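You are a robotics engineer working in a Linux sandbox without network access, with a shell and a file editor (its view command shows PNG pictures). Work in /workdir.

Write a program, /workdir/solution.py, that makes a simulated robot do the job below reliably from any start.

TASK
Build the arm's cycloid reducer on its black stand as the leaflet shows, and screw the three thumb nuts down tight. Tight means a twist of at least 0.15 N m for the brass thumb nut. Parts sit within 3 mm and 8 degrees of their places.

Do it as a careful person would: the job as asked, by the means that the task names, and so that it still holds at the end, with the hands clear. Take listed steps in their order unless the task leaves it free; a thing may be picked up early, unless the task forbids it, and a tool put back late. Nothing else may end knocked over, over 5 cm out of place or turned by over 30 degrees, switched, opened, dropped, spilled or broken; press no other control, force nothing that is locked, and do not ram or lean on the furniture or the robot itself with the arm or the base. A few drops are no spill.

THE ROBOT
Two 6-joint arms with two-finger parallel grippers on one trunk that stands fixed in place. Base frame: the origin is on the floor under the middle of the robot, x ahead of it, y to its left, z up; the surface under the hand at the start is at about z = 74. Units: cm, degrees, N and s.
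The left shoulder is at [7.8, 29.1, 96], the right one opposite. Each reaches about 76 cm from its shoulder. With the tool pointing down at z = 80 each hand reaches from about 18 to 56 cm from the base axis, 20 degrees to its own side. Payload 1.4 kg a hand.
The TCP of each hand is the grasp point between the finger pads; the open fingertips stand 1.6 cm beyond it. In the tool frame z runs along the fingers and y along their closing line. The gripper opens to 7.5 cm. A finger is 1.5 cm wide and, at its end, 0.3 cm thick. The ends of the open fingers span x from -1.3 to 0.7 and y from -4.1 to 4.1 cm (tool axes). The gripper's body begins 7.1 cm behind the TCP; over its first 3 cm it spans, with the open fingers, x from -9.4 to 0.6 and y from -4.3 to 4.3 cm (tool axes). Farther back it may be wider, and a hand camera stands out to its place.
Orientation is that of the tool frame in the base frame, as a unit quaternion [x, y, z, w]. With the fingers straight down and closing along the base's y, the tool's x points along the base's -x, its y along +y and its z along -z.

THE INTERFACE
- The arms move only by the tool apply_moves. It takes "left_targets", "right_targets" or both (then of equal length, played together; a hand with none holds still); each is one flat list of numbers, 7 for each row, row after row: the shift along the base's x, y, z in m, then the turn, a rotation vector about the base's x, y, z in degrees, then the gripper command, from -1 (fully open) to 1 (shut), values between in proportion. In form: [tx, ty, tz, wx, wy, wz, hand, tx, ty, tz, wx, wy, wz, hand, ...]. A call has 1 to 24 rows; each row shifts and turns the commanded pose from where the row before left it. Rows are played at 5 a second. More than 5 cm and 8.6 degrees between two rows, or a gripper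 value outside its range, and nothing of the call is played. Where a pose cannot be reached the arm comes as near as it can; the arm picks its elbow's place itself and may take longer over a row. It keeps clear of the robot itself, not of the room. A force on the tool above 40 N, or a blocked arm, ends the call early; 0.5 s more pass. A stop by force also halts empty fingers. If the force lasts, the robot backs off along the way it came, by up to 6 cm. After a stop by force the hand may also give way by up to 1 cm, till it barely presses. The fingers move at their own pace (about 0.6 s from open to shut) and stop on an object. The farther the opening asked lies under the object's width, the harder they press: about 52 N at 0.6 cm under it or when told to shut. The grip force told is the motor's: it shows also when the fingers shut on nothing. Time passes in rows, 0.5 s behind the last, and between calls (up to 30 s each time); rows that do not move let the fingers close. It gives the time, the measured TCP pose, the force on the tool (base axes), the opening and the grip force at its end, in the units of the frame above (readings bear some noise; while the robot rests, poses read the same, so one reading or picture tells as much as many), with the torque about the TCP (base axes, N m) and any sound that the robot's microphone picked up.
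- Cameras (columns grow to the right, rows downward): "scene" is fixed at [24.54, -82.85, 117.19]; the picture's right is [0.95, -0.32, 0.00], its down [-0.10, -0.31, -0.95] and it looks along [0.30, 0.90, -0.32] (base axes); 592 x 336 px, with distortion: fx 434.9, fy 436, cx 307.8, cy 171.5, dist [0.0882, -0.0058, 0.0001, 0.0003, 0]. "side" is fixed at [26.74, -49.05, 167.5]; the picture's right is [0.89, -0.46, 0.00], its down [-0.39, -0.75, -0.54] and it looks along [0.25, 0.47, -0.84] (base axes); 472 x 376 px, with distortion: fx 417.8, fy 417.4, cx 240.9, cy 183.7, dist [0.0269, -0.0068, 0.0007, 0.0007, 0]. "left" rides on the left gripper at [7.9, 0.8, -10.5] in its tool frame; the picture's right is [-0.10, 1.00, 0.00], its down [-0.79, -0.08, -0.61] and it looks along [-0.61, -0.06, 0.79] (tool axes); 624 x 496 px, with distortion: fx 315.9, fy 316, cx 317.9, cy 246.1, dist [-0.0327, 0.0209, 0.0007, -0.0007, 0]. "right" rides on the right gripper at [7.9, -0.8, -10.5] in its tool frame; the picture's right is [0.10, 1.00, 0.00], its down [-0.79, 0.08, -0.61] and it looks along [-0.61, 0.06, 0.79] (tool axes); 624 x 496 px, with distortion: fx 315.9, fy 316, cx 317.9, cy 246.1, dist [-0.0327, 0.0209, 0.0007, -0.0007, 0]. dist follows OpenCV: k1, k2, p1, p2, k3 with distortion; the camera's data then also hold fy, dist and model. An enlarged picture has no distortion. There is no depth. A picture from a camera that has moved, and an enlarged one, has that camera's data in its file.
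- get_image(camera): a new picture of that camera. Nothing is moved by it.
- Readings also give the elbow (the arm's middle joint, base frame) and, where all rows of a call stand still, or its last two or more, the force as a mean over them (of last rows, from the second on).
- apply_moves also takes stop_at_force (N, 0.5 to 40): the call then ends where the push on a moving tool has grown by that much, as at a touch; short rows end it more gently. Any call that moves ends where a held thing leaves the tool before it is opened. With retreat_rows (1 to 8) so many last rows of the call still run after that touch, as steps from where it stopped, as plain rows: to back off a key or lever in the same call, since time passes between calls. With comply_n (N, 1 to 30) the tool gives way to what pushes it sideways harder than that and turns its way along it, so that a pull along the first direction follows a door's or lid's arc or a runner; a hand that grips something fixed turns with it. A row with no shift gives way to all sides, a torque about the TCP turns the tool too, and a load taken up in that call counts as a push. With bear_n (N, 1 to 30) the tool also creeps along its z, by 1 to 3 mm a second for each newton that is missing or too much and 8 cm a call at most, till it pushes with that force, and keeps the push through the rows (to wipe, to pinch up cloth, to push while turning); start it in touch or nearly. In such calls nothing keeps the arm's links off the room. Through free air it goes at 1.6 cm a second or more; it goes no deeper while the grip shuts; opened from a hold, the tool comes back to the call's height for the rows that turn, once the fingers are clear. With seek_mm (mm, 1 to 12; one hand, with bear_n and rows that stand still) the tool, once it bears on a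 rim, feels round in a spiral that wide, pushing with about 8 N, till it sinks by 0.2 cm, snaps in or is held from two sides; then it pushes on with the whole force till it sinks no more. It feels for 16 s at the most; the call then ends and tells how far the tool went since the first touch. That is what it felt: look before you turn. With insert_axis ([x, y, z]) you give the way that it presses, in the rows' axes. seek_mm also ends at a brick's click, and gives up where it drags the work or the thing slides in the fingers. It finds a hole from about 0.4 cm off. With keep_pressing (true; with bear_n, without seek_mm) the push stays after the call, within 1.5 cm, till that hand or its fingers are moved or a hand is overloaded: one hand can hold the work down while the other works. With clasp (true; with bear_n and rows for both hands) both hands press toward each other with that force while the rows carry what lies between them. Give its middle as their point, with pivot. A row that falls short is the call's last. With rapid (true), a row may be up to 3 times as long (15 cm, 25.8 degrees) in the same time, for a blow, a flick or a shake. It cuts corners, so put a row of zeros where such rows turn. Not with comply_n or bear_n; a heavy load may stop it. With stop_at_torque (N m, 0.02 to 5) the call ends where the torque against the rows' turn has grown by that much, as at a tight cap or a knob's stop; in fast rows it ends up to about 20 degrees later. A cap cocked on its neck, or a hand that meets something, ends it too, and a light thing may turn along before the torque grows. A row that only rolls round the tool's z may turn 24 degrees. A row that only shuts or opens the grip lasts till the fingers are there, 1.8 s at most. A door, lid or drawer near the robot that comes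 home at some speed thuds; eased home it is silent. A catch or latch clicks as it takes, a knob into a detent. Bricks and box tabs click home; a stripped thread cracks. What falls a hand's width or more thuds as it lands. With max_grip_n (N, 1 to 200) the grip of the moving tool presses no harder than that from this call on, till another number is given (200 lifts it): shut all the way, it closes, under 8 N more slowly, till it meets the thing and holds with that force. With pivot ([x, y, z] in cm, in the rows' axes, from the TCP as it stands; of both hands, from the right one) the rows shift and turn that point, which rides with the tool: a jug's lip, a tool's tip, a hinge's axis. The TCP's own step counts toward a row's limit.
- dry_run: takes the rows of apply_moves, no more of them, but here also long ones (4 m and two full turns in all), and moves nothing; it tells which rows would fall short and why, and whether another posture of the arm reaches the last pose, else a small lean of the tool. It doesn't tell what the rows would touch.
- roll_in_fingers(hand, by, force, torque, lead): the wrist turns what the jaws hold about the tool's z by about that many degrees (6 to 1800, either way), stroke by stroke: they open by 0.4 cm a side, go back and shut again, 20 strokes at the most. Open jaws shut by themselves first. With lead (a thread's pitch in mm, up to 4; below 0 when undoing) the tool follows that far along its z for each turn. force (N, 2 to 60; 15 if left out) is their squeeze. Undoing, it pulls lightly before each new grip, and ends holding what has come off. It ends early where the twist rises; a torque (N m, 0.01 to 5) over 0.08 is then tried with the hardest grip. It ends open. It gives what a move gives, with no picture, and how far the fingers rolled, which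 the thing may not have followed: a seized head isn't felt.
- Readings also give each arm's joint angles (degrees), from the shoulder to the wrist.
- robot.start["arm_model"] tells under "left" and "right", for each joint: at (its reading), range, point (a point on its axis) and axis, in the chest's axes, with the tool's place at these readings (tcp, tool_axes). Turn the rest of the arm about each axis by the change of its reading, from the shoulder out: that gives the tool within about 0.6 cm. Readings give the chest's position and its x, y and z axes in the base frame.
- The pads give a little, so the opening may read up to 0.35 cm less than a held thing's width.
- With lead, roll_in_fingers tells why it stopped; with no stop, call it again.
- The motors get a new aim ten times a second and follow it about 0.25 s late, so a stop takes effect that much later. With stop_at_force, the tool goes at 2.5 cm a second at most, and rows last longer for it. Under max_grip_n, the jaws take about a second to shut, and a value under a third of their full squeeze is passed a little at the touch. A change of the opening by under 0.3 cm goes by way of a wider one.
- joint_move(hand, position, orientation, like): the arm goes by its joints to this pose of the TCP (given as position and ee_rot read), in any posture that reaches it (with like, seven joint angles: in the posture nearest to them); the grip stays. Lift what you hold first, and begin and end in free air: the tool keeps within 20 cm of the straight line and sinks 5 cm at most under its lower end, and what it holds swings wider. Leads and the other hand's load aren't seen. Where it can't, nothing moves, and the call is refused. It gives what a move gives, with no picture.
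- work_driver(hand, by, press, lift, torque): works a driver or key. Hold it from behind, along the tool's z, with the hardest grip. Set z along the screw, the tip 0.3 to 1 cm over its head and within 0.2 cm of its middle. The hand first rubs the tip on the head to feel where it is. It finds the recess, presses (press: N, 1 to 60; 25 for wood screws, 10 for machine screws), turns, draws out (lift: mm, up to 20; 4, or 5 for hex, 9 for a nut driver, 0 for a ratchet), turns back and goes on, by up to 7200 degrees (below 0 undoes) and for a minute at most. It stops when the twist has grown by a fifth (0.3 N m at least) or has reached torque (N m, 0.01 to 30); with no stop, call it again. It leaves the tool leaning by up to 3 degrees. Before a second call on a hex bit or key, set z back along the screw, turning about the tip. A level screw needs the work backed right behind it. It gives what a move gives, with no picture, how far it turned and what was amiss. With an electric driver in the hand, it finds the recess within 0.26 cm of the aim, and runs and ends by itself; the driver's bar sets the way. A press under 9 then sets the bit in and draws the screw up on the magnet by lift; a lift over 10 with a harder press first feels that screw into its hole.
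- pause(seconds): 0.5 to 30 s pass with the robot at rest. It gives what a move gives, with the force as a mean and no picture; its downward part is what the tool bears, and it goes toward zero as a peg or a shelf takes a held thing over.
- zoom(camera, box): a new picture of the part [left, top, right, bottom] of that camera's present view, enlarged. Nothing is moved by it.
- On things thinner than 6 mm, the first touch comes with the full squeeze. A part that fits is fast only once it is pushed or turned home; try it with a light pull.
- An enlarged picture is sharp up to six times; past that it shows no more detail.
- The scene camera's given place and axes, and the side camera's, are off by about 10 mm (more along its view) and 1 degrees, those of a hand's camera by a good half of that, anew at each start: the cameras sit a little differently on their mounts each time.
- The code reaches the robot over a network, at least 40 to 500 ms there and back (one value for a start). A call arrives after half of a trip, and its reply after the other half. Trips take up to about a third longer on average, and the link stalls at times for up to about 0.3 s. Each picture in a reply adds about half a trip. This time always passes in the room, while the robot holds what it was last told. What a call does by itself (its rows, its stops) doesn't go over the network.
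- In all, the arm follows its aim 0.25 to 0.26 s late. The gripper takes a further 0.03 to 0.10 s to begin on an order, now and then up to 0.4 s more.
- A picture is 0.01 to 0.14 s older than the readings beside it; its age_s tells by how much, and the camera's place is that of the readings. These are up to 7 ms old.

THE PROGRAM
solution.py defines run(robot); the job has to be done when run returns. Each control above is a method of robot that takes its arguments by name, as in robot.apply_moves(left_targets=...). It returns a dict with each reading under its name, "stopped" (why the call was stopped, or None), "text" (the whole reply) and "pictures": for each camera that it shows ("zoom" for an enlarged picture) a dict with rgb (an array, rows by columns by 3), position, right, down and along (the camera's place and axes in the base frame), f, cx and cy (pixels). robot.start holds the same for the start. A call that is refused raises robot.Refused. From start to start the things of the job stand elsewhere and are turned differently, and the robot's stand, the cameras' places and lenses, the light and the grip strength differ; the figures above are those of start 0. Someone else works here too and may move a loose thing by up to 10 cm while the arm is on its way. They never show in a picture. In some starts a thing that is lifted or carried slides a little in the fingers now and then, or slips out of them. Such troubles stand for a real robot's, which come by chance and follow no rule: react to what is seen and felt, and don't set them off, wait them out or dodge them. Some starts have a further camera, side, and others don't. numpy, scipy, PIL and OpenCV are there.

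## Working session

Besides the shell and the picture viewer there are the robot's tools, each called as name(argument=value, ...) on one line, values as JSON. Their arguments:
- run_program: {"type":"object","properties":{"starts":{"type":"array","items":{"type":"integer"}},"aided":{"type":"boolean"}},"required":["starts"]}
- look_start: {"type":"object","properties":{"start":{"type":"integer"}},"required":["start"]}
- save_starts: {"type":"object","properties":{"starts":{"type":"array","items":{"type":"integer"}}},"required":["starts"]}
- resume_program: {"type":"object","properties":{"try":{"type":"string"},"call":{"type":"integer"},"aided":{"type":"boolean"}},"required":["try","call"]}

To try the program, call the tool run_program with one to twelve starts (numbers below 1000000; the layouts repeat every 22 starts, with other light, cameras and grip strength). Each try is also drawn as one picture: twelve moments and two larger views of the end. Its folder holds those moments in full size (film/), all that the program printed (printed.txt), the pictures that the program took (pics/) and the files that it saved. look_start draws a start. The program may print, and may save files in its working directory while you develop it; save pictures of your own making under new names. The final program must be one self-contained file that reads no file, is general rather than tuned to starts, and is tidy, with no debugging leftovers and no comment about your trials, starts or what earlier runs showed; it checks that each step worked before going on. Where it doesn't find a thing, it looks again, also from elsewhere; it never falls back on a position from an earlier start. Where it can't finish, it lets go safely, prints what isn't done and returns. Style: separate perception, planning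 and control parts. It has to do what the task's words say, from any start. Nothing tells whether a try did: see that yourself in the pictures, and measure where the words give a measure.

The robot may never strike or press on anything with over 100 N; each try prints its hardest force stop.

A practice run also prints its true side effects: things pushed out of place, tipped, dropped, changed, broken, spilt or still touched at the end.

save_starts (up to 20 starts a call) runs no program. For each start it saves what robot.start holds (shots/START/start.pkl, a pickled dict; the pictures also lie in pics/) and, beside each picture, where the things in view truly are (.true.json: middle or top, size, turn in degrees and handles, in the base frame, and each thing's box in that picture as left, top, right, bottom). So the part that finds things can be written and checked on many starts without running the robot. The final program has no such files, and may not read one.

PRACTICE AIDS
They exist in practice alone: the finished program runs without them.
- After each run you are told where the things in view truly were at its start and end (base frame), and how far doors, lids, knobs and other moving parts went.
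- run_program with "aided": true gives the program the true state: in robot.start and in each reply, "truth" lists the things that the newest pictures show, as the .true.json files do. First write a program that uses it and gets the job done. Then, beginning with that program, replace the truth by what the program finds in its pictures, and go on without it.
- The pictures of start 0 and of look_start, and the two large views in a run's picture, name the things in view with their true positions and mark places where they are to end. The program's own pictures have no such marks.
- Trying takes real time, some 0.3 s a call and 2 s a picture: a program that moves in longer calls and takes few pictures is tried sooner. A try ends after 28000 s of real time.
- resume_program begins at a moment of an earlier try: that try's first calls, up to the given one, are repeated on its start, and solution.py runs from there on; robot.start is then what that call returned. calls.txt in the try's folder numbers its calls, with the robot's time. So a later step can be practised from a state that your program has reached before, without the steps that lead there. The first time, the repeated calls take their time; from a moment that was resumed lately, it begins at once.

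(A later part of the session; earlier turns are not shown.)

```bash
cd /workdir && cat src/40_plan.py
```

```text
# ======================================================================================
# Planning
# ======================================================================================

TILTS = np.arange(-32, 65, 4) * DEG
YAWS = np.arange(42) * 2 * np.pi / 42 - np.pi / 2
HAND_AXES = np.array([[hand_axes(yaw, tilt) for yaw in YAWS] for tilt in TILTS])
PINCH = np.array([0, 0, 1.0])
WIDEST = 7.5


class Seat:
    """A place on the stand for a part of one kind; heights are those of the part's underside.

    entry: the height at which the part meets what it has to slip over. release: the height at which
    the fingers let go. slack: how far off its place it may be as it enters.
    """

    def __init__(self, kind, place, yaw, entry, slack, release=None):
        self.kind, self.frame, self.entry, self.slack = kind, upright(place, yaw), entry, slack
        self.height = self.frame[2, 3]
        self.release = self.height if release is None else release

    def at(self, height):
        return shifted(self.frame, EZ * (height - self.height))


def open_seats(scene):
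    """The seats that are still empty, in the leaflet's order.

    The rollers begin where the disc stands off the pins, so that each one turns it only a little.
    """
    eccentric, disc_yaw = scene.eccentric, scene.disc_yaw
    seats = [Seat(CAM, eccentric, heading(eccentric), SPIGOT_TOP, 0.1),
             Seat(SMALL_BEARING, eccentric, 0, CAM.height, 0.07),
             Seat(DISC, eccentric, disc_yaw, SMALL_BEARING.height, 0.09, release=0.4),
             *(Seat(ROLLER, pin, 0, PIN_TOP, 0.11, release=0.5) for pin in sorted(PINS, key=eccentric.dot)),
             Seat(FLANGE, 0.265 * EZ, disc_yaw, 1.565, 0.11),
             Seat(LARGE_BEARING, 1.4 * EZ, 0, 4.565, 0.12, release=1.6),
             *(Seat(SPACER, stud, 0, STUD_TOP, 0.11) for stud in STUDS),
             Seat(COVER, SPACER.height * EZ, 0, STUD_TOP, 0.11),
             *(Seat(NUT, stud + 2.7 * EZ, 0, STUD_TOP, 0.07) for stud in STUDS)]
    return [seat for seat in seats
            if not any(part.kind is seat.kind and length(part.foot - seat.frame[:3, 3]) < 1 for part in scene.fitted)]


class Obstacles:
    """What the hand has to keep off: upright boxes with rounded corners, on a map of the ground's height."""

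    def __init__(self, scene, without=None):
        self.chart, self.ground = scene.chart, scene.ground
        boxes = [(*BEAM.mean(0)[:2], 0, *(BEAM[1] - BEAM[0])[:2] / 2 - 0.5, 0.5, BEAM[1, 2])]
        boxes += [(6, y, 0, 0, 0, 6, 100) for y in (30, -30)]
        shape = Shape()
        if scene.stand is not None:
            shape.add(scene.assembly(), scene.stand, edges=False)
            boxes += [(*scene.stand[:2, 3], heading(scene.stand[:, 0]), half, half, 0.5, top)
                      for half, top in ((7.4, TABLE + PLATE_HEIGHT), (8.6, TABLE + 1))]
        for part in scene.loose:
            if part is not without and part.lying:
                boxes.append((*part.foot[:2], part.yaw, part.kind.height / 2 - 0.3, part.kind.radius - 0.3, 0.3,
                              part.foot[2] + 2 * part.kind.radius))
            elif part is not without:
                shape.add(part.kind.shape, upright(part.foot, part.yaw), edges=False)
        columns = np.unique(shape.tubes[:, [0, 1, 3, 5]], axis=0)
        self.boxes = np.array(boxes + [(x, y, 0, 0, 0, radius, top) for x, y, radius, top in columns])

    def _near(self, points, reach):
        """For each box, the points within reach of it, how far beside it they are and how far above."""
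        low, high = points.min(0) - reach, points.max(0) + reach
        for x, y, yaw, half_x, half_y, radius, top in self.boxes:
            size = np.hypot(half_x, half_y) + radius
            if top > low[2] and low[0] - size < x < high[0] + size and low[1] - size < y < high[1] + size:
                index = np.nonzero(points[:, 2] < top + reach)[0]
                local = np.abs((points[index, :2] - (x, y)) @ turn(EZ * yaw)[:2, :2]) - (half_x, half_y)
                yield index, length(np.maximum(local, 0)) - radius, points[index, 2] - top

    def clearance(self, points, ground=True):
        flat = points.reshape(-1, 3)
        free = flat[:, 2] - ground * self.ground[self.chart.cells(flat)]
        for index, beside, above in self._near(flat, 2):
            free[index] = np.minimum(free[index], np.maximum(beside, above))
        return free.reshape(points.shape[:-1])

    def lift(self, points, margin):
        """How far each point has to rise to pass over everything by the margin."""
        flat = points.reshape(-1, 3)
        free = flat[:, 2] - self.ground[self.chart.cells(flat)]
        for index, beside, above in self._near(flat, margin):
            free[index] = np.minimum(free[index], np.where(beside < margin, above, np.inf))
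        return np.maximum(margin - free, 0).reshape(points.shape[:-1])


def poses_of(axes, places):
    tools = np.zeros(axes.shape[:-2] + (4, 4))
    tools[..., :3, :3], tools[..., :3, 3], tools[..., 3, 3] = axes, places, 1
    return tools


def swept(tools, points):
    """Points of the tool's frame at each of several poses."""
    return points @ np.swapaxes(tools[..., :3, :3], -1, -2) + tools[..., None, :3, 3]


def grasps(part):
    """The tool poses, by tilt and yaw, that pinch a part where it is."""
    axes = turn(EZ * part.yaw) @ HAND_AXES
    lowest_tip = (axes[..., 2, :] @ (FINGERTIP - PINCH).T).min(-1, keepdims=True)
    pinch = part.foot + EZ * ((0.2 if part.lying else part.kind.grip_height) - lowest_tip)
    if part.lying:
        pinch -= 0.25 * part.kind.height * np.sign(TILTS)[:, None, None] * toward(part.yaw + YAWS)
    return poses_of(axes, pinch - axes @ PINCH)


def opening_for(kind):
    return min(kind.width + 1.6, WIDEST)


def posture_costs(model, tools, obstacles, gap, watched=PINCH):
    """How awkward each tool pose is, with the camera watching a point of the tool's frame."""
    joints = model.rough_joints(tools)
    room = model.kinematics.room(joints)
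    costs, usable = np.full(room.shape, np.inf), room > 3 * DEG
    if usable.any():
        points, berths = hand_points(gap, model.mount)
        shortfall = (berths - obstacles.clearance(swept(tools[usable], points))).max(-1)
        sight_line = np.linspace(watched, model.mount[:3, 3], 24)[2:]
        blocked = obstacles.clearance(swept(tools[usable], sight_line)).min(-1) < 0.3
        cramped = (1 - room[usable] / (20 * DEG)).clip(0)
        stretched = (-joints[usable][:, 2] / (30 * DEG) - 1).clip(0)
        twisted = length(joints[usable][:, 4:] / (60 * DEG, 80 * DEG))
        costs[usable] = 40 * shortfall.clip(0) + 2 * blocked + 3 * cramped ** 2 + 3 * stretched ** 2 + twisted ** 2
    return costs


def grasp_costs(model, part, obstacles, gap):
    tools = grasps(part)
    costs = posture_costs(model, tools, obstacles, gap) + ((TILTS[:, None] - 14 * DEG) / (35 * DEG)) ** 2
    costs[model.room(upright(5 * EZ) @ tools) < 3 * DEG] = np.inf
    if part.lying:
        askew = np.abs(wrap(YAWS, np.pi))
        costs += np.where(askew < 25 * DEG, (askew / (8 * DEG)) ** 2, np.inf)
    elif part.kind is DISC:
        costs[:, np.arange(len(YAWS)) % 3 > 0] = np.inf
    return costs


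def seat_costs(model, scene, seat, obstacles):
    part = Part(seat.kind, scene.stand @ seat.at(seat.release))
    steep = ((TILTS[:, None] - 26 * DEG).clip(0) / (9 * DEG)) ** 2 + ((TILTS[:, None] - 4 * DEG).clip(None, 0) / (9 * DEG)) ** 2
    return grasp_costs(model, part, obstacles, seat.kind.width + 0.7) + steep


def carry_costs(first, last, fold):
    """Costs of taking a part with one grasp and leaving it with another, by its turn, the tilt and the first yaw."""
    count = len(YAWS)
    period = count // (fold or count)
    last = np.tile(last.reshape(len(last), -1, period).min(1), count // period)
    return np.array([first + np.roll(last, -turns, 1) for turns in range(period)])


class Carry:
    """One carry of a part: to its seat, or to a pose of the tool over a spot where it is set down."""

    def __init__(self, cost, part, hand=None, grasp=None, spot=None):
        self.cost, self.part, self.hand, self.grasp, self.spot = cost, part, hand, grasp, spot


def free_spots(scene, obstacles, kind, bases, count=3):
    """Bare places on the table, handy to arms that stand at the given bases."""
    places = scene.chart.places
    level = np.dstack([places, np.full(places.shape[:2], TABLE + 0.5)])
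    free = scene.bare.copy()
    free[free] = obstacles.clearance(level[free]) > 0.2
    room = cv2.distanceTransform(free.astype(np.uint8), cv2.DIST_L2, 5) * scene.chart.cell - kind.radius
    score = 100 + 2 * np.minimum(room, 4.5) - sum(((length(places - base[:2]) - 42) / 7) ** 2 for base in bases)
    return [np.r_[places[cell], TABLE] for cell in peaks(score * (room > 1.5), 1, 4 / scene.chart.cell, count)]


def plan_carry(models, scene, parts, seat):
    """The best next carry that brings one of the parts to the seat or closer to it."""
    everything = Obstacles(scene)
    placing = {hand: seat_costs(model, scene, seat, everything) for hand, model in models.items()}
    options, picking = [Carry(np.inf, parts[0])], {}
    for part, (hand, model) in itertools.product(parts, models.items()):
        picking[part, hand] = grasp_costs(model, part, Obstacles(scene, part), opening_for(part.kind))
        if not part.lying:
            costs = carry_costs(picking[part, hand], placing[hand], part.kind.fold)[0]
            options.append(Carry(costs.min(), part, hand, grasps(part)[np.unravel_index(costs.argmin(), costs.shape)]))
    detour = 3.0
    part = min(picking, key=lambda key: picking[key].min() + 5 * key[0].lying)[0]
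    least = min(picking[part, hand].min() for hand in models) + min(costs.min() for costs in placing.values())
    if min(option.cost for option in options) > least + detour:
        for hands in itertools.product(models, repeat=2):
            if picking[part, hands[0]].min() + placing[hands[1]].min() + detour < min(o.cost for o in options):
                options += relays(models, scene, part, hands, picking[part, hands[0]] + detour, placing[hands[1]])
    note("plan", seat.kind.name, [(o.hand, o.cost, o.spot is not None) for o in sorted(options, key=lambda o: o.cost)[:3]], [(h, c.min()) for h, c in placing.items()])  #dev
    return min(options, key=lambda option: option.cost)


def relays(models, scene, part, hands, picking, placing):
    """Carries by the first hand to spots from which the second can take the part to its seat.

    A part that lies on its side is stood up on the way by tilting the hand.
    """
    kind, obstacles = part.kind, Obstacles(scene, part)
    for spot in free_spots(scene, obstacles, kind, [models[hand].kinematics.base for hand in hands]):
        standing = Part(kind, upright(spot))
        tools = grasps(standing)
        leaving, taking = (posture_costs(models[hand], tools, obstacles, opening_for(kind)) for hand in hands)
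        onward = carry_costs(placing, taking, kind.fold).min((1, 2), keepdims=True)
        for tipping in (-21, -20, 20, 21) if part.lying else (0,):
            tilts = np.arange(len(TILTS)) + tipping
            tipped = np.where(((tilts >= 0) & (tilts < len(TILTS)))[:, None], np.roll(leaving, -tipping, 0), np.inf)
            costs = carry_costs(picking, tipped, kind.fold) + onward - 0.5 * (abs(tipping) == 21)
            if np.isfinite(costs.min()):
                turns, tilt, yaw = np.unravel_index(costs.argmin(), costs.shape)
                yaws = (yaw + np.arange(turns, len(YAWS), len(costs))) % len(YAWS)
                axes = tools[tilt + tipping, yaws[tipped[tilt, yaws].argmin()], :3, :3]
                yield Carry(costs.min(), part, hands[0], grasps(part)[tilt, yaw], pose(axes, spot))


def best_turn(model, scene, seat, held):
    """Of the turns about its axis that leave a held part fit for its seat, the one that suits the arm."""
    count = seat.kind.fold or 60
    turns = np.array([upright((0, 0, 0), yaw) for yaw in np.arange(count) * 2 * np.pi / count])
    costs = sum(posture_costs(model, scene.stand @ seat.at(height) @ turns @ inverse(held), Obstacles(scene),
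                              seat.kind.width + 0.7) for height in (seat.release, seat.entry + 1.8))
    note("best turn", costs.min() / 2)  #dev
    return turns[costs.argmin()] if np.isfinite(costs.min()) else None


def stroke(model, obstacles, nut, held):
    """The longest run of tool poses that turns a nut clockwise where it is, held in that way."""
    tools = np.array([upright(nut, yaw) for yaw in np.arange(360, 0, -6) * DEG]) @ inverse(held)
    joints = model.rough_joints(tools)
    points, berths = hand_points(NUT.width + 1.2, model.mount)
    usable = (model.kinematics.room(joints) > 9 * DEG) & (joints[:, 2] > -50 * DEG) & (np.abs(joints[:, 4]) < 55 * DEG)
    usable &= (obstacles.clearance(swept(tools, points)) > berths).all(1)
    runs = np.array([np.cumprod(np.roll(usable, -first)).sum() for first in range(len(tools))])
    spare = max(runs.max() - 29, 0)
    return np.roll(tools, -runs.argmax() - spare // 2, 0)[:runs.max() - spare]


def viewpoint(model, obstacles, target, distance, tilt=5 * DEG, swing=0.0, roll=0.0):
    """Cost and tool pose of a view of the target over the fingers, as near to the wish as the arm allows."""
    ray = unit(np.array([0, (105 - LENS[1][1]) / LENS[0], 1]))
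    watched = carry(model.mount, distance * ray)
    tilts, swings = np.arange(-20, 56, 5) * DEG, np.arange(-60, 61, 15) * DEG
    bearing = heading(target - model.kinematics.base)
    axes = np.array([[hand_axes(bearing + s, t, roll) for s in swings] for t in tilts])
    tools = poses_of(axes, target - axes @ watched)
    costs = posture_costs(model, tools, obstacles, WIDEST, watched)
    costs += ((tilts[:, None] - tilt) / (12 * DEG)) ** 2 + ((swings - swing) / (25 * DEG)) ** 2
    costs += 3 * obstacles.lift(swept(tools, hand_points(WIDEST, model.mount)[0]), 2).max(-1)
    return costs.min(), tools[np.unravel_index(costs.argmin(), costs.shape)]


def route(model, obstacles, start, goal, points):
    """Legs of joint angles (up, across, down) that take points of the tool's frame over all obstacles."""
    path = np.linspace(start, goal, int(np.abs(goal - start).max() / (3 * DEG)) + 2)
    tools = np.array([model.tool(joints) for joints in path])
    lifts = obstacles.lift(swept(tools, points), 1.8).max(1).clip(0, 20)
    lifts = np.minimum(np.maximum.accumulate(np.r_[lifts[1:], 0].clip(lifts)),
                       np.maximum.accumulate(np.r_[0, lifts[:-1]].clip(lifts)[::-1])[::-1])
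    raised = np.array([model.joints(shifted(tool, EZ * lift)) for tool, lift in zip(tools, lifts)])
    if model.kinematics.room(raised).min() < DEG:
        offsets = tools[:, :3, 3] - model.kinematics.base
        span = np.hypot(length(offsets[:, :2]) - 2, offsets[:, 2])
        angles = np.arcsin(((offsets[:, 2] + 1.3 * lifts) / span).clip(-1, 1)) - np.arcsin(offsets[:, 2] / span)
        raised = path - np.outer(angles, np.eye(6)[1])
    return [raised[:1]] * int(lifts[0] > 0.3) + [raised[1:]] + [path[-1:]] * int(lifts[-1] > 0)


def paced(kinematics, waypoints, pace):
    """Joint angles row by row along the waypoints, starting and ending gently."""
    tools = [kinematics.forward(joints) for joints in waypoints]
    steps = np.array([difference(*pair) for pair in zip(tools, tools[1:])])
    rows = np.max([length(steps[:, :3]) / 4, length(steps[:, 3:]) / (6.5 * DEG),
                   np.abs(np.diff(waypoints, axis=0)).max(1) / (10 * DEG)], 0) / pace + 1e-6
    count = int(np.ceil(rows.sum() + 1.2))
    speeds = np.minimum(0.4 * np.minimum(np.arange(count) + 1, count - np.arange(count)) ** 2, 1)
    progress = np.cumsum(speeds) / speeds.sum() * rows.sum()
    return np.array([np.interp(progress, np.r_[0, np.cumsum(rows)], column) for column in np.transpose(waypoints)]).T
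```

```bash
cd /workdir && cat src/50_arm.py src/55_scout.py
```

```text
# ======================================================================================
# Control
# ======================================================================================

class Setback(Exception):
    """A step did not work; another attempt may."""


class Arm:
    """Moves one arm. Its joints are soft and stick, so each command leads the joint by its friction."""

    FRICTION = DEG * np.array([0.28, 0.85, 0.6, 0.53, 0.44, 0.38])
    STIFFNESS = 100 * np.array([80, 80, 80, 20, 10, 10])
    WRIST = np.array([0, 0, 0, 1, 1, 1])

    def __init__(self, robot, hand):
        self.robot, self.hand = robot, hand
        self.model = ArmModel(hand)
        self.kinematics = self.model.kinematics
        self.hold_at(self._read(robot.start))
        self.opening = WIDEST
        self.drift = DEG * np.array([0, 0, 0, 0.15, 0, 0])
        self.load = None
        self.told_mounts = []

    @property
    def tool(self):
        return self.model.tool(self.joints)

    @property
    def held(self):
        """The pose of the part in the fingers."""
        return self.tool @ self.load.frame

    @property
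    def fingers(self):
        return finger_shape(max(self.gap, self.load.kind.width) if self.load else self.gap), self.tool

    def _read(self, reply):
        told = pose(Rotation.from_quat(reply[self.hand + "_ee_rot"]).as_matrix(), reply[self.hand + "_position"])
        self._match(self.kinematics.from_reading(reply[self.hand + "_joint angles"]), told, 0.0005)
        self.gap = reply[self.hand + "_finger_gap"]
        self.force = np.array(reply.get(self.hand + "_mean force", reply[self.hand + "_force"]))
        self.torque = np.array(reply[self.hand + "_ft_torque"])
        return told

    def _match(self, joints, told, doubt):
        """Sharpens coarse joint angles by the tool's pose as the robot tells it."""
        tool = self.kinematics.forward(joints)
        weights = np.repeat([200, 1000], 3)
        miss = weights * np.r_[told[:3, 3] - tool[:3, 3], turn_vector(told @ inverse(tool))]
        jacobian = weights[:, None] * self.kinematics.jacobian(joints, tool[:3, 3])
        self.joints = joints + np.linalg.solve(jacobian.T @ jacobian + np.eye(6) / doubt ** 2, jacobian.T @ miss)

    def _rows(self, commands, openings):
        """The robot's rows for a list of joint commands, rounded as it rounds them."""
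        rows = []
        for joints, opening in zip(commands, openings):
            goal = self.kinematics.forward(np.clip(joints, *self.kinematics.limits.T))
            shift, spin = goal[:3, 3] - self.aim[:3, 3], turn_vector(goal @ inverse(self.aim)) / DEG
            count = int(max(length(shift) / 4.95, length(spin) / 8.5)) + 1
            shift, spin = (shift / count).round(2), (spin / count).round(2)
            self.aim = pose(turn(spin * count * DEG) @ self.aim[:3, :3], self.aim[:3, 3] + shift * count)
            rows += [[*shift / 100, *spin, np.clip(1 - 2 * opening / WIDEST, -1, 1)]] * count
        return np.array(rows)

    def play(self, commands, openings=None, **options):
        openings = np.broadcast_to(self.opening if openings is None else openings, len(commands))
        if not np.isfinite(commands).all():
            raise Setback("a pose is out of reach")
        rows = self._rows(commands, openings)
        for chunk in np.array_split(rows, -(-len(rows) // 24)):
            reply = self.robot.apply_moves(**{self.hand + "_targets": chunk.ravel().tolist()}, **options)
            self.opening = (1 - chunk[-1, 6]) * WIDEST / 2
            told = self._read(reply)
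            if any("reach" in key for key in reply): note("REACH", reply["text"])  #dev
            if reply["stopped"]:
                note("STOPPED", reply["stopped"])  #dev
                self.hold_at(told)
                raise Setback(reply["stopped"])

    def hold_at(self, told):
        """Commands a pose outright, since a stop leaves it unknown how far the rows got."""
        self.aim = told
        try:
            self._read(self.robot.joint_move(hand=self.hand, position=told[:3, 3].tolist(),
                                             orientation=Rotation.from_matrix(told[:3, :3]).as_quat().tolist()))
        except self.robot.Refused:
            note("REFUSED joint_move")  #dev
            pass

    def led(self, path):
        """The commands under which the joints follow a path in spite of their friction."""
        lead, commands = np.zeros(6), []
        for before, after in zip([self.joints, *path], path):
            lead = np.clip(lead + (after - before) / (0.06 * DEG), -1, 1)
            commands.append(after + lead * self.FRICTION)
        return np.array(commands)

    def glide(self, legs, opening=None, pace=1.0):
        """Follows legs of joint angles; the fingers take the new opening once they are on their way."""
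        if not all(np.isfinite(leg).all() for leg in legs):
            raise Setback("a pose is out of reach")
        path, ends = [self.joints], []
        for leg in legs:
            path += list(paced(self.kinematics, np.vstack([path[-1], leg]), pace))
            ends.append(len(path) - 1)
        openings = np.full(len(path), self.opening if opening is None else opening)
        openings[:ends[0] + 1 if len(legs) > 1 else 0] = self.opening
        self.play(self.led(path[1:] + path[-1:]), openings)
        miss = path[-1] - self.joints  #dev
        note("  glide", self.hand, len(path), "miss", miss / DEG, self.tool[:3, 3] - self.model.tool(path[-1])[:3, 3], "F", self.force)  #dev

    def move(self, tool, pace=0.5):
        """Goes straight to a pose nearby."""
        start = self.tool
        self.glide([np.array([self.model.joints(between(start, tool, share)) for share in (0.25, 0.5, 0.75, 1)])],
                   pace=pace)

    def travel(self, obstacles, tool, opening=None):
        """Goes over the obstacles to a pose in free air."""
        goal = self.model.joints(tool)
        if self.kinematics.room(goal) < 0:
            raise Setback("a pose is out of reach")
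        points = np.vstack([hand_points(gap, self.model.mount)[0] for gap in (self.gap, opening or self.gap)])
        if self.load:
            points = np.vstack([points, carry(self.load.frame, self.load.kind.shape.points[::3])])
        self.glide(route(self.model, obstacles, self.joints, goal, points), opening)

    def wiggle(self, point, shift, yaw):
        """Shifts and turns a point of the hand by a little with the wrist, which a fading shake frees of friction."""
        jacobian = self.model.jacobian(self.joints, point)[:, 3:]
        effect = np.vstack([self.landing(point) @ jacobian[:3], jacobian[5]])
        goal = self.joints + np.r_[0, 0, 0, np.linalg.solve(effect, [*shift, yaw])]
        shakes = np.r_[np.linspace(2, 0.8, 5) * (-1) ** np.arange(5), 0]
        change = goal - self.joints  #dev
        self.play(goal - self.drift + np.outer(shakes, self.WRIST * self.FRICTION))
        self.drift += 0.35 * self.WRIST * (self.joints - goal).clip(-0.3 * DEG, 0.3 * DEG)
        note("  wiggle", change[3:] / DEG, "miss", (goal - self.joints) / DEG, "drift", self.drift / DEG)  #dev

    def landing(self, point):
        """The matrix that takes a point's offset from a target to where it lands when the shoulder sinks."""
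        way = self.model.jacobian(self.joints, point)[:3, 1]
        return np.c_[np.eye(2), -way[:2] / way[2]]

    def sink(self, point, depth):
        """Lowers a point of the hand with the shoulder alone, so that the other joints stay put."""
        angle = -depth / self.model.jacobian(self.joints, point)[2, 1]
        angles = np.linspace(0.7 * self.FRICTION[1], 1.05 * self.FRICTION[1] + angle, 4)
        self.play(self.joints + np.outer(angles, np.eye(6)[1]))

    def strain(self, joints, point, force):
        """How far the commands must lie beyond the joints for a point of the hand to press down."""
        return -force * self.model.jacobian(joints, point)[2] / self.STIFFNESS

    def press(self, point, tool, force):
        """Goes straight to a pose below and, where the hand meets something, presses down with that force."""
        start = self.tool
        shares = np.r_[np.linspace(0, 1, int(length((tool - start)[:3, 3]) / 0.6) + 3)[1:], 1]
        path = np.array([self.model.joints(between(start, tool, share)) for share in shares])
        commands = self.led(path) + np.outer(shares ** 4, self.strain(self.joints, point, force))
        self.play(commands)
        note("  press", force, "miss", self.tool[:3, 3] - tool[:3, 3], "F", self.force, "lag", (commands[-1] - self.joints) / DEG)  #dev

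    def swing(self, tools, point, force, opening, **options):
        """Takes the new opening, then sweeps through the poses while it presses down."""
        path = np.array([self.model.joints(tool) for tool in tools])
        strains = np.array([self.strain(joints, point, force) for joints in path])
        self.play(np.vstack([[self.joints]] * 3 * int(abs(opening - self.opening) > 0.1) + [self.led(path) + strains]),
                  opening, **options)

    def jiggle(self, point, force, radius, twist=0.0):
        """Presses down while the wrist circles and twists, so that a part that has caught works itself in."""
        phases = np.arange(14) * 2 * np.pi / 4.6
        swell = np.sin(np.linspace(0.2, np.pi, len(phases))) ** 0.7
        jacobian = self.model.jacobian(self.joints, point)
        effect = np.vstack([jacobian[:2, 3:], jacobian[5, 3:]])
        wishes = np.c_[radius * np.cos(phases), radius * np.sin(phases), twist * np.sin(phases / 2)]
        changes = np.c_[np.zeros((len(phases), 3)), np.linalg.solve(effect, wishes.T * swell).T]
        lead = np.clip(changes / (0.05 * DEG), -1, 1) + np.eye(6)[1]
        start = self.tool  #dev
        self.play(self.joints + changes + lead * self.FRICTION + self.strain(self.joints, point, force))
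        note("  jiggle", force, "went", self.tool[:3, 3] - start[:3, 3], "F", self.force)  #dev

    def grip(self, opening, **options):
        self.play([self.joints] * 3, opening, **options)

    def picture(self, centre, zoom):
        """An enlarged part of the hand camera's view."""
        half = LENS[2] / (2 * np.clip(zoom, 1, 6))
        centre = np.clip(centre, half, LENS[2] - half)
        picture = self.robot.zoom(camera=self.hand, box=np.r_[centre - half, centre + half].tolist())["pictures"]["zoom"]
        axes = Rotation.from_matrix(np.c_[picture["right"], picture["down"], picture["along"]]).as_matrix()
        told, nominal = pose(axes, picture["position"]), self.kinematics.mount
        self.told_mounts.append(difference(self.kinematics.forward(self.joints) @ nominal, told))
        self._match(self.joints, told @ inverse(nudged(nominal, np.median(self.told_mounts, 0))), 0.003)
        return picture

    def look(self, points, margin=0.0):
        """A view that holds the points and a margin round them."""
        local = carry(inverse(self.model.camera(self.joints)), np.atleast_2d(points))
        pixels = np.vstack([(local[:, :2] + side * margin) / local[:, 2:] for side in (-1, 1)]) * LENS[0] + LENS[1]
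        low, high = pixels.min(0).clip(0, LENS[2]), pixels.max(0).clip(0, LENS[2])
        picture = self.picture((low + high) / 2, (LENS[2] / np.maximum(high - low, 1)).min())
        return View(picture, self.model.camera(self.joints))


class Scout:
    """Takes the hand cameras to where they see the stand and the parts, and keeps the scene up to date."""

    CALIBRATION_VIEWS = ((24, 10, 0, 0), (20, 25, 45, 0), (34, 0, 45, 20), (22, 5, 15, -35), (36, 15, -15, 0),
                         (17, 30, 0, 0), (22, 5, -15, 35), (20, 25, -45, 0))  # distance, tilt, swing, roll

    def __init__(self, arms, scene):
        self.arms, self.scene = arms, scene
        self.working, self.calibrated, self.tones = set(HANDS), [], {}

    def park(self, hand):
        arm = self.arms[hand]
        bearing = arm.kinematics.side * 55 * DEG
        place = arm.kinematics.base + 32 * toward(bearing) + 3 * EZ
        arm.travel(Obstacles(self.scene), pose(hand_axes(bearing, 12 * DEG), place), WIDEST)
        self.working.discard(hand)

    def call(self, hand):
        """The arm of that side, once the other is out of its way."""
        for other in self.working - {hand}:
            self.park(other)
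        self.working.add(hand)
        return self.arms[hand]

    def face(self, target, distance, hands=None, **wishes):
        """Turns the camera of the handiest arm on a target."""
        obstacles = Obstacles(self.scene)
        options = [(cost + 3 * (hand not in self.working) + 8 * (farther - 1), hand, tool)
                   for hand in hands or self.calibrated for farther in (1, 1.25, 1.6, 2.2, 3)
                   for cost, tool in [viewpoint(self.arms[hand].model, obstacles, target, farther * distance, **wishes)]]
        _, hand, tool = min(options, key=lambda option: option[0])
        arm = self.call(hand)
        arm.travel(obstacles, tool)
        return arm

    def stand_places(self, hand):
        """Places where the stand may be, the likeliest first."""
        if self.scene.stand is not None:
            yield self.scene.stand[:3, 3]
        arm, doubtful = self.arms[hand], []
        for x, y in ((45, 8), (36, 34), (38, -14)):
            target = np.array([x, y * arm.kinematics.side, TABLE + PLATE_HEIGHT])
            view = self.face(target, 38, [hand]).look(target, 100)
            for score, place in dark_squares(view, [arm.fingers]):
                note("dark", score, place)  #dev
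                if score > 0.45:
                    yield place
                else:
                    doubtful.append((score, place))
        yield from (place for _, place in sorted(doubtful, key=lambda pair: -pair[0]))

    def spot_stand(self, hand):
        """The stand's pose as this arm's camera sees it, if it finds it."""
        for place in self.stand_places(hand):
            arm = self.face(place, 32, [hand], tilt=10 * DEG)
            view = arm.look(place, 13)
            fit = recognise_stand(view, stand_shape(), place, [arm.fingers])
            keep(view, "spot", ("stand", fit.frame))  #dev
            if fit.support > 0.42:
                return fit.frame
        return None

    def calibrate(self):
        """Finds the stand, and learns from views of it how far the arms are from their readings."""
        sightings = []
        for hand in HANDS + HANDS:
            arm = self.arms[hand]
            frame, mounted = None if hand in self.calibrated else self.spot_stand(hand), False
            if frame is None:
                continue
            self.calibrated.append(hand)
            seen = inverse(arm.model.camera(arm.joints)) @ frame
            sightings.append((arm.model, arm.joints, seen))
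            tones = []
            for index, (distance, *angles) in enumerate(self.CALIBRATION_VIEWS):
                mounted = mounted or arm.model.fit_mount(arm.picture(np.array([312, 270]), 1.6), arm.gap)
                if index in (0, 2):
                    frame = self.scene.stand = calibrate(sightings, frame)
                self.face(frame[:3, 3], distance, [hand], **dict(zip(("tilt", "swing", "roll"), DEG * np.array(angles))))
                view = arm.look(carry(frame, box_corners((-7, -7, 0), (7, 7, 1))))
                fit = locate(view, stand_shape(), at_depths(view, frame, np.arange(-2, 2.1, 0.5)),
                             3 * view.focus / distance, leeway(1, 0.05, 0.05), [arm.fingers], shrink=3, keep=3)
                note("sighting", hand, fit.support, fit.count, difference(frame, fit.frame))  #dev
                keep(view, "sighting", ("stand", fit.frame))  #dev
                tones.append(table_tone(tones_of(view.smooth)))
                if fit.support > 0.42:
                    sightings.append((arm.model, arm.joints, inverse(view.camera) @ fit.frame))
            self.tones[hand] = np.median(tones, 0)
            self.scene.stand = calibrate(sightings, frame)

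    def scan(self, centre, distance=34, **wishes):
        """Notes the parts around a point of the table."""
        arm, scene = self.face(centre, distance, **wishes), self.scene
        patch = Patch(arm.look(centre, 0.37 * distance), centre, [arm.fingers] + scene.fixtures(), self.tones[arm.hand])
        parts = [part for part in patch.parts() if np.abs(carry(inverse(scene.stand), part.foot)[:2]).max() > 8.5]
        note("scan", centre, [(p.kind.name, p.foot, p.support, p.lying) for p in parts])  #dev
        keep(patch.view, "scan", ("centre", upright(centre)), *[(p.kind.name, p.frame) for p in parts])  #dev
        scene.take_in(patch, parts)

    def survey(self, kinds, middle):
        """Scans the table outward from a point until all parts of these kinds are found."""
        scene, places = self.scene, self.scene.chart.points(TABLE)
        reach = np.min([length((places - arm.kinematics.base)[..., :2]) for arm in self.arms.values()], 0)
        field = (reach < 76) & (length(places - scene.stand[:3, 3]) < 52) & (Obstacles(scene).clearance(places, False) > 2)
        for _ in range(30):
            wanted = field & ~scene.searched & ~(scene.beyond & scene.seen)
            share = scene.chart.share(wanted, 0, 11) * wanted
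            if not any(scene.missing(kind) > 0 for kind in kinds) or share.max() < 0.015:
                break
            score = share * np.exp(-(length(places - middle) / 26) ** 2 - (reach / 75) ** 6)
            for hand in self.working:
                score *= np.where(places[..., 1] * self.arms[hand].kinematics.side > -10, 1, 0.3)
            centre = places[np.unravel_index(score.argmax(), score.shape)]
            self.scan(centre)
            field &= length(places - centre) > 9

    def shaft_yaw(self):
        """How the flat of the motor's shaft is turned on the stand."""
        shaft, stand, views = shaft_shape(), self.scene.stand, []
        for swing in np.array([-55, 55]) * DEG:
            arm = self.face(stand[:3, 3], 19, tilt=15 * DEG, swing=swing)
            view = arm.look(stand[:3, 3], 5)
            seen = sight_stand(view, stand_shape(), stand, [arm.fingers]).frame
            views.append((arm.look(carry(seen, EZ), 1), seen))
        options = [inverse(seen) @ refine(view, shaft, guess, leeway(0.01, 0, 10 * DEG)).frame
                   for view, seen in views for guess in best_turns(view, shaft, seen, 2 * np.pi, keep=3)]
        fits = [[refine(view, shaft, seen @ turned, leeway(0.01, 0, DEG), reaches=(3,)) for view, seen in views]
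                for turned in options]
        best = max(fits, key=lambda pair: sum(fit.support for fit in pair))
        note("shaft", [(heading(o[:, 0]) / DEG, [f.support for f in p]) for o, p in zip(options, fits)])  #dev
        for (view, _), fit in zip(views, best): keep(view, "shaft", ("shaft", fit.frame))  #dev
        return heading(sum((inverse(seen) @ fit.frame)[:, 0] for (_, seen), fit in zip(views, best)))

    def inspect(self, arm, part):
        """Measures a loose part from close by; forgets it if it is not there."""
        kind, others = part.kind, [arm.fingers] + self.scene.around(part)
        view = arm.look(part.centre, min(kind.size / 2 + 1.3, 6.5))
        if part.lying:
            fit = fit_lying(view, kind, part.centre, 1.2, others)
        else:
            fit = fit_part(view, kind, part.frame, 1.3, others, depth=1.5)
        note("inspect", kind.name, fit.support, fit.count, Part(kind, fit.frame).foot, fit.frame[:2, 2] / DEG)  #dev
        keep(view, "inspect", (kind.name, fit.frame))  #dev
        if fit.support < 0.42:
            self.scene.loose.remove(part)
            self.scene.searched &= length(self.scene.chart.places - part.foot[:2]) > 14
            raise Setback("the " + kind.name + " is not where it was")
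        part.frame, part.support = fit.frame, 1.0
        levels = TABLE + np.array([0, TRAY_HEIGHT, PLATE_HEIGHT])
        part.settle(view.eye, levels[np.abs(levels - part.foot[2]).argmin()])
        return Part(kind, fit.frame)

    def inspect_load(self, arm):
        """Measures how the held part sits in the fingers."""
        kind = arm.load.kind
        view = arm.look(carry(arm.tool, arm.load.centre), min(kind.size / 2 + 0.5, 7))
        fit = fit_held(view, Part(kind, arm.held), arm.fingers)
        note("load", kind.name, fit.support, fit.count, (inverse(arm.tool) @ fit.frame)[:3, 3] - arm.load.frame[:3, 3], turn_vector(inverse(arm.tool) @ fit.frame @ inverse(arm.load.frame)) / DEG)  #dev
        keep(view, "load", (kind.name, fit.frame), ("fingers%f" % max(arm.gap, kind.width), arm.tool))  #dev
        if fit.support < 0.35:
            raise Setback("the " + kind.name + " does not sit well in the fingers")
        arm.load.frame = inverse(arm.tool) @ shifted(fit.frame, BLOOM * (fit.frame[:3, 3] - view.eye))

    def sight_seat(self, arm, seat):
        """Measures the held part and the stand in one picture; gives the stand's pose."""
        kind, assembly, stand = seat.kind, self.scene.assembly(), self.scene.stand
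        points = [carry(arm.tool, arm.load.centre), *carry(stand, [seat.frame[:3, 3], EZ])]
        view = arm.look(points, np.clip(kind.radius + 1, 3, 6))
        stand = sight_stand(view, assembly, stand, [arm.fingers, (kind.shape, arm.held)])
        fit = locate(view, kind.shape, [arm.held], 12, leeway(0.2, DEG, DEG * bool(kind.fold)),
                     [arm.fingers, (assembly, stand.frame)], keep=1)
        note("  sight", stand.support, stand.count, difference(self.scene.stand, stand.frame), "held", fit.support, view.camera[:3, :3].T @ (fit.frame - arm.held)[:3, 3], view.camera[:3, :3].T @ turn_vector(fit.frame @ inverse(arm.held)) / DEG)  #dev
        keep(view, "seat", ("stand", stand.frame), (kind.name, fit.frame), *[(p.kind.name, stand.frame @ p.frame) for p in self.scene.fitted[-1:]])  #dev
        if length(np.cross(fit.frame[:3, 3] - arm.held[:3, 3], unit(arm.held[:3, 3] - view.eye))) > 0.04 or fit.support < 0.3:
            self.inspect_load(arm)
        if stand.support < 0.3:
            raise Setback("the stand is not seen well")
        if not kind.fold:
            arm.load.frame = arm.load.frame @ upright((0, 0, 0), -heading((inverse(stand.frame) @ arm.held)[:, 0]))
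        return stand.frame

    def sight_fitted(self, arm, seat):
        """The pose at which a part that was let go stands on its seat, or None, and the stand's pose."""
        scene, kind, assembly = self.scene, seat.kind, self.scene.assembly()
        points = carry(scene.stand, [seat.frame[:3, 3] + EZ * kind.height, seat.frame[:3, 3], EZ])
        view = arm.look(points, np.clip(kind.radius + 1, 3, 6))
        stand = sight_stand(view, assembly, scene.stand, [arm.fingers, (kind.shape, scene.stand @ seat.frame)]).frame
        guesses = [stand @ seat.at(height) for height in np.arange(seat.height, seat.entry + 0.2, 0.15)]
        fit = locate(view, kind.core, guesses, 10, leeway((0.005, 0.005, 0.3) if kind not in GEAR else 0.1, DEG, 5 * DEG * (kind is DISC)),
                     [arm.fingers, (assembly, stand)], keep=3)
        note("fitted", kind.name, fit.support, fit.count, (inverse(stand) @ fit.frame - seat.frame)[:3, 3], difference(stand @ seat.frame, fit.frame)[3:] / DEG)  #dev
        keep(view, "fitted", ("stand", stand), (kind.name, fit.frame), ("seat", stand @ seat.frame))  #dev
        if kind in GEAR or kind is ROLLER:
            top = kind if kind in GEAR else DISC
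            gear = fit_part(view, top, stand @ upright(scene.eccentric, scene.disc_yaw), 0.3,
                            [arm.fingers, (assembly, stand)], tilt=0, depth=0)
            found = inverse(stand) @ shifted(gear.frame, BLOOM * (gear.frame[:3, 3] - view.eye))
            note("gear", gear.support, found[:3, 3], heading(found[:, 3]) / DEG, heading(found[:, 0]) / DEG, wrap(heading(found[:, 0]) - np.pi + heading(found[:, 3]) / 7, 2 * np.pi / 7) / DEG)  #dev
            if gear.support > 0.4:
                scene.set_gear(heading(found[:, 0 if top is CAM else 3]), heading(found[:, 0]) if top is DISC else None)
        return fit.frame if fit.support > 0.35 else None, stand
```

```bash
cd /workdir && cat src/60_job.py hooks.py devrun.py ed.py nv.sh rv.py
```

```text
# ======================================================================================
# The job
# ======================================================================================

class Job:
    """Brings the parts to their seats one by one."""

    def __init__(self, robot):
        self.arms = {hand: Arm(robot, hand) for hand in HANDS}
        self.scene = Scene()
        self.scout = Scout(self.arms, self.scene)

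    def fit(self, seat):
        """Brings a part to the seat, by way of the table where one grasp cannot do it."""
        scene, kind = self.scene, seat.kind
        for _ in range(6):
            if not any(part.kind is kind for part in scene.loose):
                self.scout.survey([kind], scene.stand[:3, 3])
            parts = [part for part in scene.loose if part.kind is kind]
            if not parts:
                raise Setback("the part was not found")
            plan = plan_carry({hand: self.arms[hand].model for hand in self.scout.calibrated}, scene, parts, seat)
            if plan.hand is None:
                raise Setback("the part is out of reach")
            arm = self.scout.call(plan.hand)
            if not self.pick(arm, plan.part, plan.grasp):
                continue
            if plan.spot is not None:
                self.set_down(arm, plan.spot)
                continue
            checkpoint(self)  #dev
            self.insert(arm, seat)
            self.let_go(arm, seat)
            return

    def pick(self, arm, part, grasp):
        """Takes a part, unless a close look shows it to lie otherwise than was planned for."""
        kind, before = part.kind, Part(part.kind, part.frame)
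        rise = max(kind.height - kind.grip_height, 1.2) + 2.2
        arm.travel(Obstacles(self.scene), shifted(grasp, rise * EZ), opening_for(kind))
        seen = self.scout.inspect(arm, part)
        turned = wrap(part.yaw - before.yaw, 2 * np.pi / (2 if part.lying else kind.fold or 1))
        note("pick", kind.name, arm.hand, "moved", part.foot - before.foot, turned / DEG, "joints", arm.model.joints(grasp) / DEG)  #dev
        if length(part.foot - before.foot) > 1.5 or (kind is not FLANGE and abs(turned) > 12 * DEG):
            return False
        grasp = upright(seen.foot, turned * (kind is not FLANGE)) @ shifted(grasp, -before.foot)
        arm.move(shifted(grasp, 0.1 * EZ))
        for _ in range(2):
            miss = grasp[:3, 3] - arm.tool[:3, 3]
            if abs(miss[2] + 0.05) > 0.12 or length(miss) > 0.25:
                arm.move(grasp)
        if length(grasp[:3, 3] - arm.tool[:3, 3]) > 0.45:
            raise Setback("the fingers do not get down to the " + kind.name)
        held = inverse(arm.tool) @ seen.frame
        arm.grip(kind.width - 0.8)
        self.scene.loose.remove(part)
        arm.load = Part(kind, shifted(held, -EY * Part(kind, held).centre[1]))
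        note("gripped", arm.gap, held[:3, 3])  #dev
        if abs(arm.gap - kind.width) > 0.5:
            raise Setback("the fingers missed the " + kind.name)
        arm.move(shifted(arm.tool, 2.5 * EZ))
        self.scout.inspect_load(arm)
        return True

    def set_down(self, arm, spot):
        """Leaves the held part on the table; spot holds the place and the tool's axes."""
        kind = arm.load.kind
        tool = shifted(spot, spot[:3, 3] - Part(kind, spot @ arm.load.frame).foot)
        arm.travel(Obstacles(self.scene), shifted(tool, 2.2 * EZ))
        arm.move(shifted(tool, 0.5 * EZ))
        arm.press(spot[:3, 3], arm.tool[2, 3] - tool[2, 3] + 0.3, 0.5)
        part = Part(kind, arm.tool @ arm.load.frame)
        note("set down", part.foot, lean(part.frame) / DEG)  #dev
        if not part.lying:
            part.frame = upright(np.r_[part.foot[:2], TABLE], part.yaw)
        arm.grip(opening_for(kind))
        arm.load = None
        self.scene.loose.append(part)
        arm.move(shifted(arm.tool, 3.5 * EZ))

    def insert(self, arm, seat):
        """Slips the held part over what it has to go on, and lowers it till the fingers can let go."""
        turned = best_turn(arm.model, self.scene, seat, arm.load.frame)
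        if turned is None:
            raise Setback("the seat is out of reach with this grasp")
        arm.load.frame = arm.load.frame @ inverse(turned)
        self.hover(arm, seat)
        for _ in range(4):
            stand = self.enter(arm, seat)
            if stand is not None and self.lower(arm, seat, stand):
                return
            arm.move(self.scene.stand @ seat.at(seat.entry + 0.7) @ inverse(arm.load.frame))
        raise Setback("the " + seat.kind.name + " does not go on")

    def hover(self, arm, seat):
        arm.travel(Obstacles(self.scene), self.scene.stand @ seat.at(seat.entry + 1.6) @ inverse(arm.load.frame))

    def lower(self, arm, seat, stand):
        """Takes a part that has entered the rest of the way down; tells whether it got there."""
        def above():
            return (inverse(stand) @ arm.held)[2, 3] - seat.release

        if above() > 0.1:
            arm.press(arm.held[:3, 3], stand @ seat.at(seat.release) @ inverse(arm.load.frame),
                      3 * (seat.release == seat.height))
        for force, twist in ((2, 0.06), (3, 0.12), (6, 0.18)):
            if above() > 0.18:
                arm.jiggle(arm.held[:3, 3], force, 0.13, twist / seat.kind.radius)
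        note("lowered", above())  #dev
        return above() <= 0.18

    def enter(self, arm, seat):
        """Gets the held part's underside past the entry; gives the stand's pose as last seen, or None."""
        gap = self.line_up(arm, seat)
        arm.sink(arm.held[:3, 3], gap + 0.55)
        for jiggled in (False, True):
            if jiggled:
                arm.jiggle(arm.held[:3, 3], 1.5, 0.13, 0.1 / seat.kind.radius * bool(seat.kind.fold))
            stand = self.scout.sight_seat(arm, seat)
            note("sunk", seat.entry - (inverse(stand) @ arm.held)[2, 3], "F", arm.force)  #dev
            if (inverse(stand) @ arm.held)[2, 3] < seat.entry - 0.25:
                return stand
        return None

    def line_up(self, arm, seat):
        """Brings the held part just above where it enters; gives the gap that is left."""
        for attempt in range(10):
            target, held = self.scout.sight_seat(arm, seat) @ seat.at(seat.entry), arm.held
            point, twist = held[:3, 3], turn_vector(target @ inverse(held))
            gap, landing = point[2] - target[2, 3], arm.landing(point)
            miss, ease = landing @ (target[:3, 3] - 0.08 * EZ - point), 1 + max(attempt - 2, 0) / 6
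            note("line", seat.kind.name, "gap", gap, "miss", miss, "twist", twist / DEG)  #dev
            if gap < 0.05 and length(miss) > seat.slack:
                arm.move(shifted(arm.tool, (0.6 - gap) * EZ))
            elif gap > 0.85 or length(miss) > 0.4 or length(twist[:2]) > 1.8 * DEG * ease:
                arm.move(shifted(target, 0.45 * np.r_[-landing[:, 2], 1]) @ inverse(arm.load.frame))
            elif max(length(miss), abs(twist[2]) * max(seat.kind.radius, 3)) > seat.slack * ease:
                arm.wiggle(point, miss, twist[2])
            else:
                return gap
        raise Setback("the " + seat.kind.name + " cannot be lined up")

    def let_go(self, arm, seat):
        arm.grip(seat.kind.width + 0.7)
        arm.load = None
        arm.move(shifted(arm.tool, (seat.kind.height - seat.kind.grip_height + 1.2) * EZ))
        self.scout.sight_fitted(arm, seat)
        self.scene.fitted.append(Part(seat.kind, seat.frame))


# ---- development hooks
import os as _os, time as _time, pickle as _pickle
np.set_printoptions(precision=3, suppress=True, linewidth=200)
DEV = {"log": None, "robot": None, "views": 0, "t0": _time.time()}
def _fmt(v):
    if isinstance(v, (float, np.floating)): return "%.3f" % v
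    if isinstance(v, (list, tuple)): return "[" + " ".join(map(_fmt, v)) + "]"
    if isinstance(v, np.ndarray): return "(" + " ".join(("%.3f" % x).rstrip("0").rstrip(".") for x in v.ravel()) + ")"
    return str(v)
def note(*values):
    r = DEV["robot"]
    line = ("c%d p%d t%d " % (r.n, r.pics, r.time) if r else "") + " ".join(map(_fmt, values))
    print(line, file=DEV["log"], flush=True)
def keep(view, label, *items):
    """items: (name, frame)"""
    if DEV["log"]:
        with open("fits.pkl", "ab") as f:
            _pickle.dump((DEV["robot"].pics, label, view.focus, view.centre, view.camera, items), f)
def checkpoint(job):
    if DEV["log"]:
        with open("state_%d.pkl" % DEV["robot"].n, "wb") as f:
            _pickle.dump(DEV["freeze"](job), f)
        note("checkpoint")
"""development driver: logging robot, checkpoints"""
import os; os.environ['OPENBLAS_NUM_THREADS']='1'
import sys, time, pickle, io, traceback, shutil, glob
import lib, numpy as np
class Rec:
    def __init__(s,robot,n=0):
        s._r=robot; s.start=robot.start; s.Refused=robot.Refused; s._f=open('log.pkl','wb'); s.n=n; s.pics=0; s.time=robot.start.get('time',0)
        s._log('start',{},robot.start,0)
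    def _log(s,name,kw,r,dt):
        r=dict(r); r['pictures']={c:{k:v for k,v in p.items() if k!='rgb'} for c,p in r.get('pictures',{}).items()}
        pickle.dump((name,kw,r,dt),s._f); s._f.flush()
    def __getattr__(s,name):
        f=getattr(s._r,name)
        def g(**kw):
            if s.__dict__.get('limit') and time.time()>s.limit: raise SystemExit('time limit')
            t=time.time()
            try: r=f(**kw)
            except s.Refused as e: lib.note('REFUSED',name,e); raise
            s.n+=1; s.time=r.get('time',s.time); s._log(name,kw,r,time.time()-t)
            if r.get('pictures'): s.pics+=1
            return r
        return g
class P(pickle.Pickler):
    def persistent_id(s,o):
        if isinstance(o,Rec): return 'robot'
        if isinstance(o,lib.Kind): return o.name
def freeze(job):
    b=io.BytesIO(); P(b).dump(job); return b.getvalue()
def thaw(path,robot=None):
    class U(pickle.Unpickler):
        def persistent_load(s,p): return robot if p=='robot' else {k.name:k for k in lib.KINDS}[p]
    return U(io.BytesIO(pickle.load(open(path,'rb')))).load()
def start_number(): return int(os.getcwd().split('start')[-1].split('_')[0])
def begin(robot,resume=None,limit=None):
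    """resume: (run folder prefix, call)"""
    robot=Rec(robot,resume[1] if resume else 0); robot.limit=limit and time.time()+limit
    lib.DEV.update(log=open('notes.txt','w'),robot=robot,freeze=freeze); shutil.copy('/workdir/lib.py','lib_used.txt')
    if resume: return thaw(glob.glob('/workdir/runs/%s*/state_%d.pkl'%resume)[0],robot)
    return lib.Job(robot)
def guarded(f):
    t=time.time()
    try: f()
    except BaseException as e:
        lib.note('EXC',traceback.format_exc()); print('EXC',repr(e)[:200])
    lib.note('real',time.time()-t,'cpu',time.process_time())
def sub(path,*pairs):
    import glob
    path=glob.glob('/workdir/src/'+path+'*')[0]; s=open(path).read()
    for a,b in zip(pairs[::2],pairs[1::2]):
        assert s.count(a)==1,(path,a,s.count(a)); s=s.replace(a,b)
    open(path,'w').write(s)
def block(path,start,new):
    """replaces the def/class that begins with start"""
    import glob,re
    path=glob.glob('/workdir/src/'+path+'*')[0]; L=open(path).read().split('\n')
    ix=[i for i,l in enumerate(L) if l.lstrip().startswith(start)]; assert len(ix)==1,(start,ix)
    i=ix[0]; ind=len(L[i])-len(L[i].lstrip()); j=i+1
    while j<len(L) and (not L[j].strip() or len(L[j])-len(L[j].lstrip())>ind): j+=1
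    if new.strip():
        while not L[j-1].strip(): j-=1
        L[i:j]=new.strip('\n').split('\n')
    else: del L[i:j]
    open(path,'w').write('\n'.join(L))
#!/bin/bash
# nv.sh run pattern [width]
grep -E "$2" $(ls -d /workdir/runs/$1 /workdir/runs/$1_* 2>/dev/null | head -1)/notes.txt | cut -d' ' -f2- | sed -E 's/([0-9]\.[0-9][0-9])[0-9]/\1/g; s/-?0\.00\b/0/g; s/\b0\././g; s/  +/ /g' | cut -c1-${3:-150}
"""review of a run's kept views"""
from tune import *
from devrun import thaw
import sys
KN={k.name:k for k in KINDS}
def folder(run): return sorted(glob.glob(f'/workdir/runs/{run}') or glob.glob(f'/workdir/runs/{run}_*') or glob.glob(f'/workdir/runs/{run}*'))[0]
def kept(run,label=None):
    d=folder(run); fs=sorted(glob.glob(d+'/pics/*zoom.png'),key=lambda f:int(os.path.basename(f).split('_')[0])); fs=[f for f in fs if not os.path.basename(f).startswith('000')]; out=[]
    with open(d+'/fits.pkl','rb') as f:
        while True:
            try: n,l,foc,c,cam,items=pickle.load(f)
            except EOFError: break
            if label is None or l.startswith(label): out.append(dict(n=n,label=l,f=foc,cx=c[0],cy=c[1],cam=cam,items=items,file=fs[n-1] if n<=len(fs) else None))
    return out
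def vw(k): return View(dict(k,rgb=cv2.imread(k['file'])[...,::-1]),k['cam'])
def shape_of(n):
    if n in KN: return KN[n].shape
    if n.startswith('fingers'): return finger_shape(float(n[7:]))
    return {'stand':stand_shape(),'shaft':shaft_shape()}.get(n)
def show(k,size=1.0,marks=True):
    v=vw(k); im=draw(v,[(shape_of(n),f) for n,f in k['items'] if shape_of(n) and marks])[::-1,::-1]
    im=cv2.resize(im,None,fx=size,fy=size,interpolation=cv2.INTER_AREA); cv2.putText(im,'p%d %s'%(k['n'],k['label']),(3,12),0,.4,(255,0,255),1); return im
def state(run,n=-1):
    fs=sorted(glob.glob(folder(run)+'/state_*.pkl'),key=lambda f:int(f.split('_')[-1][:-4])); return thaw(fs[n] if n<1 else folder(run)+'/state_%d.pkl'%n)
if __name__=='__main__':
    run,what=sys.argv[1:3]; size=float(sys.argv[3]) if len(sys.argv)>3 else .5
    ks=list({k['n']:k for k in kept(run) if str(k['n']) in what.split(',')}.values()) if what[0].isdigit() else kept(run,what)
    save('a',grid([show(k,size,len(sys.argv)<5) for k in ks],min(len(ks),int(2.6/size))))
```

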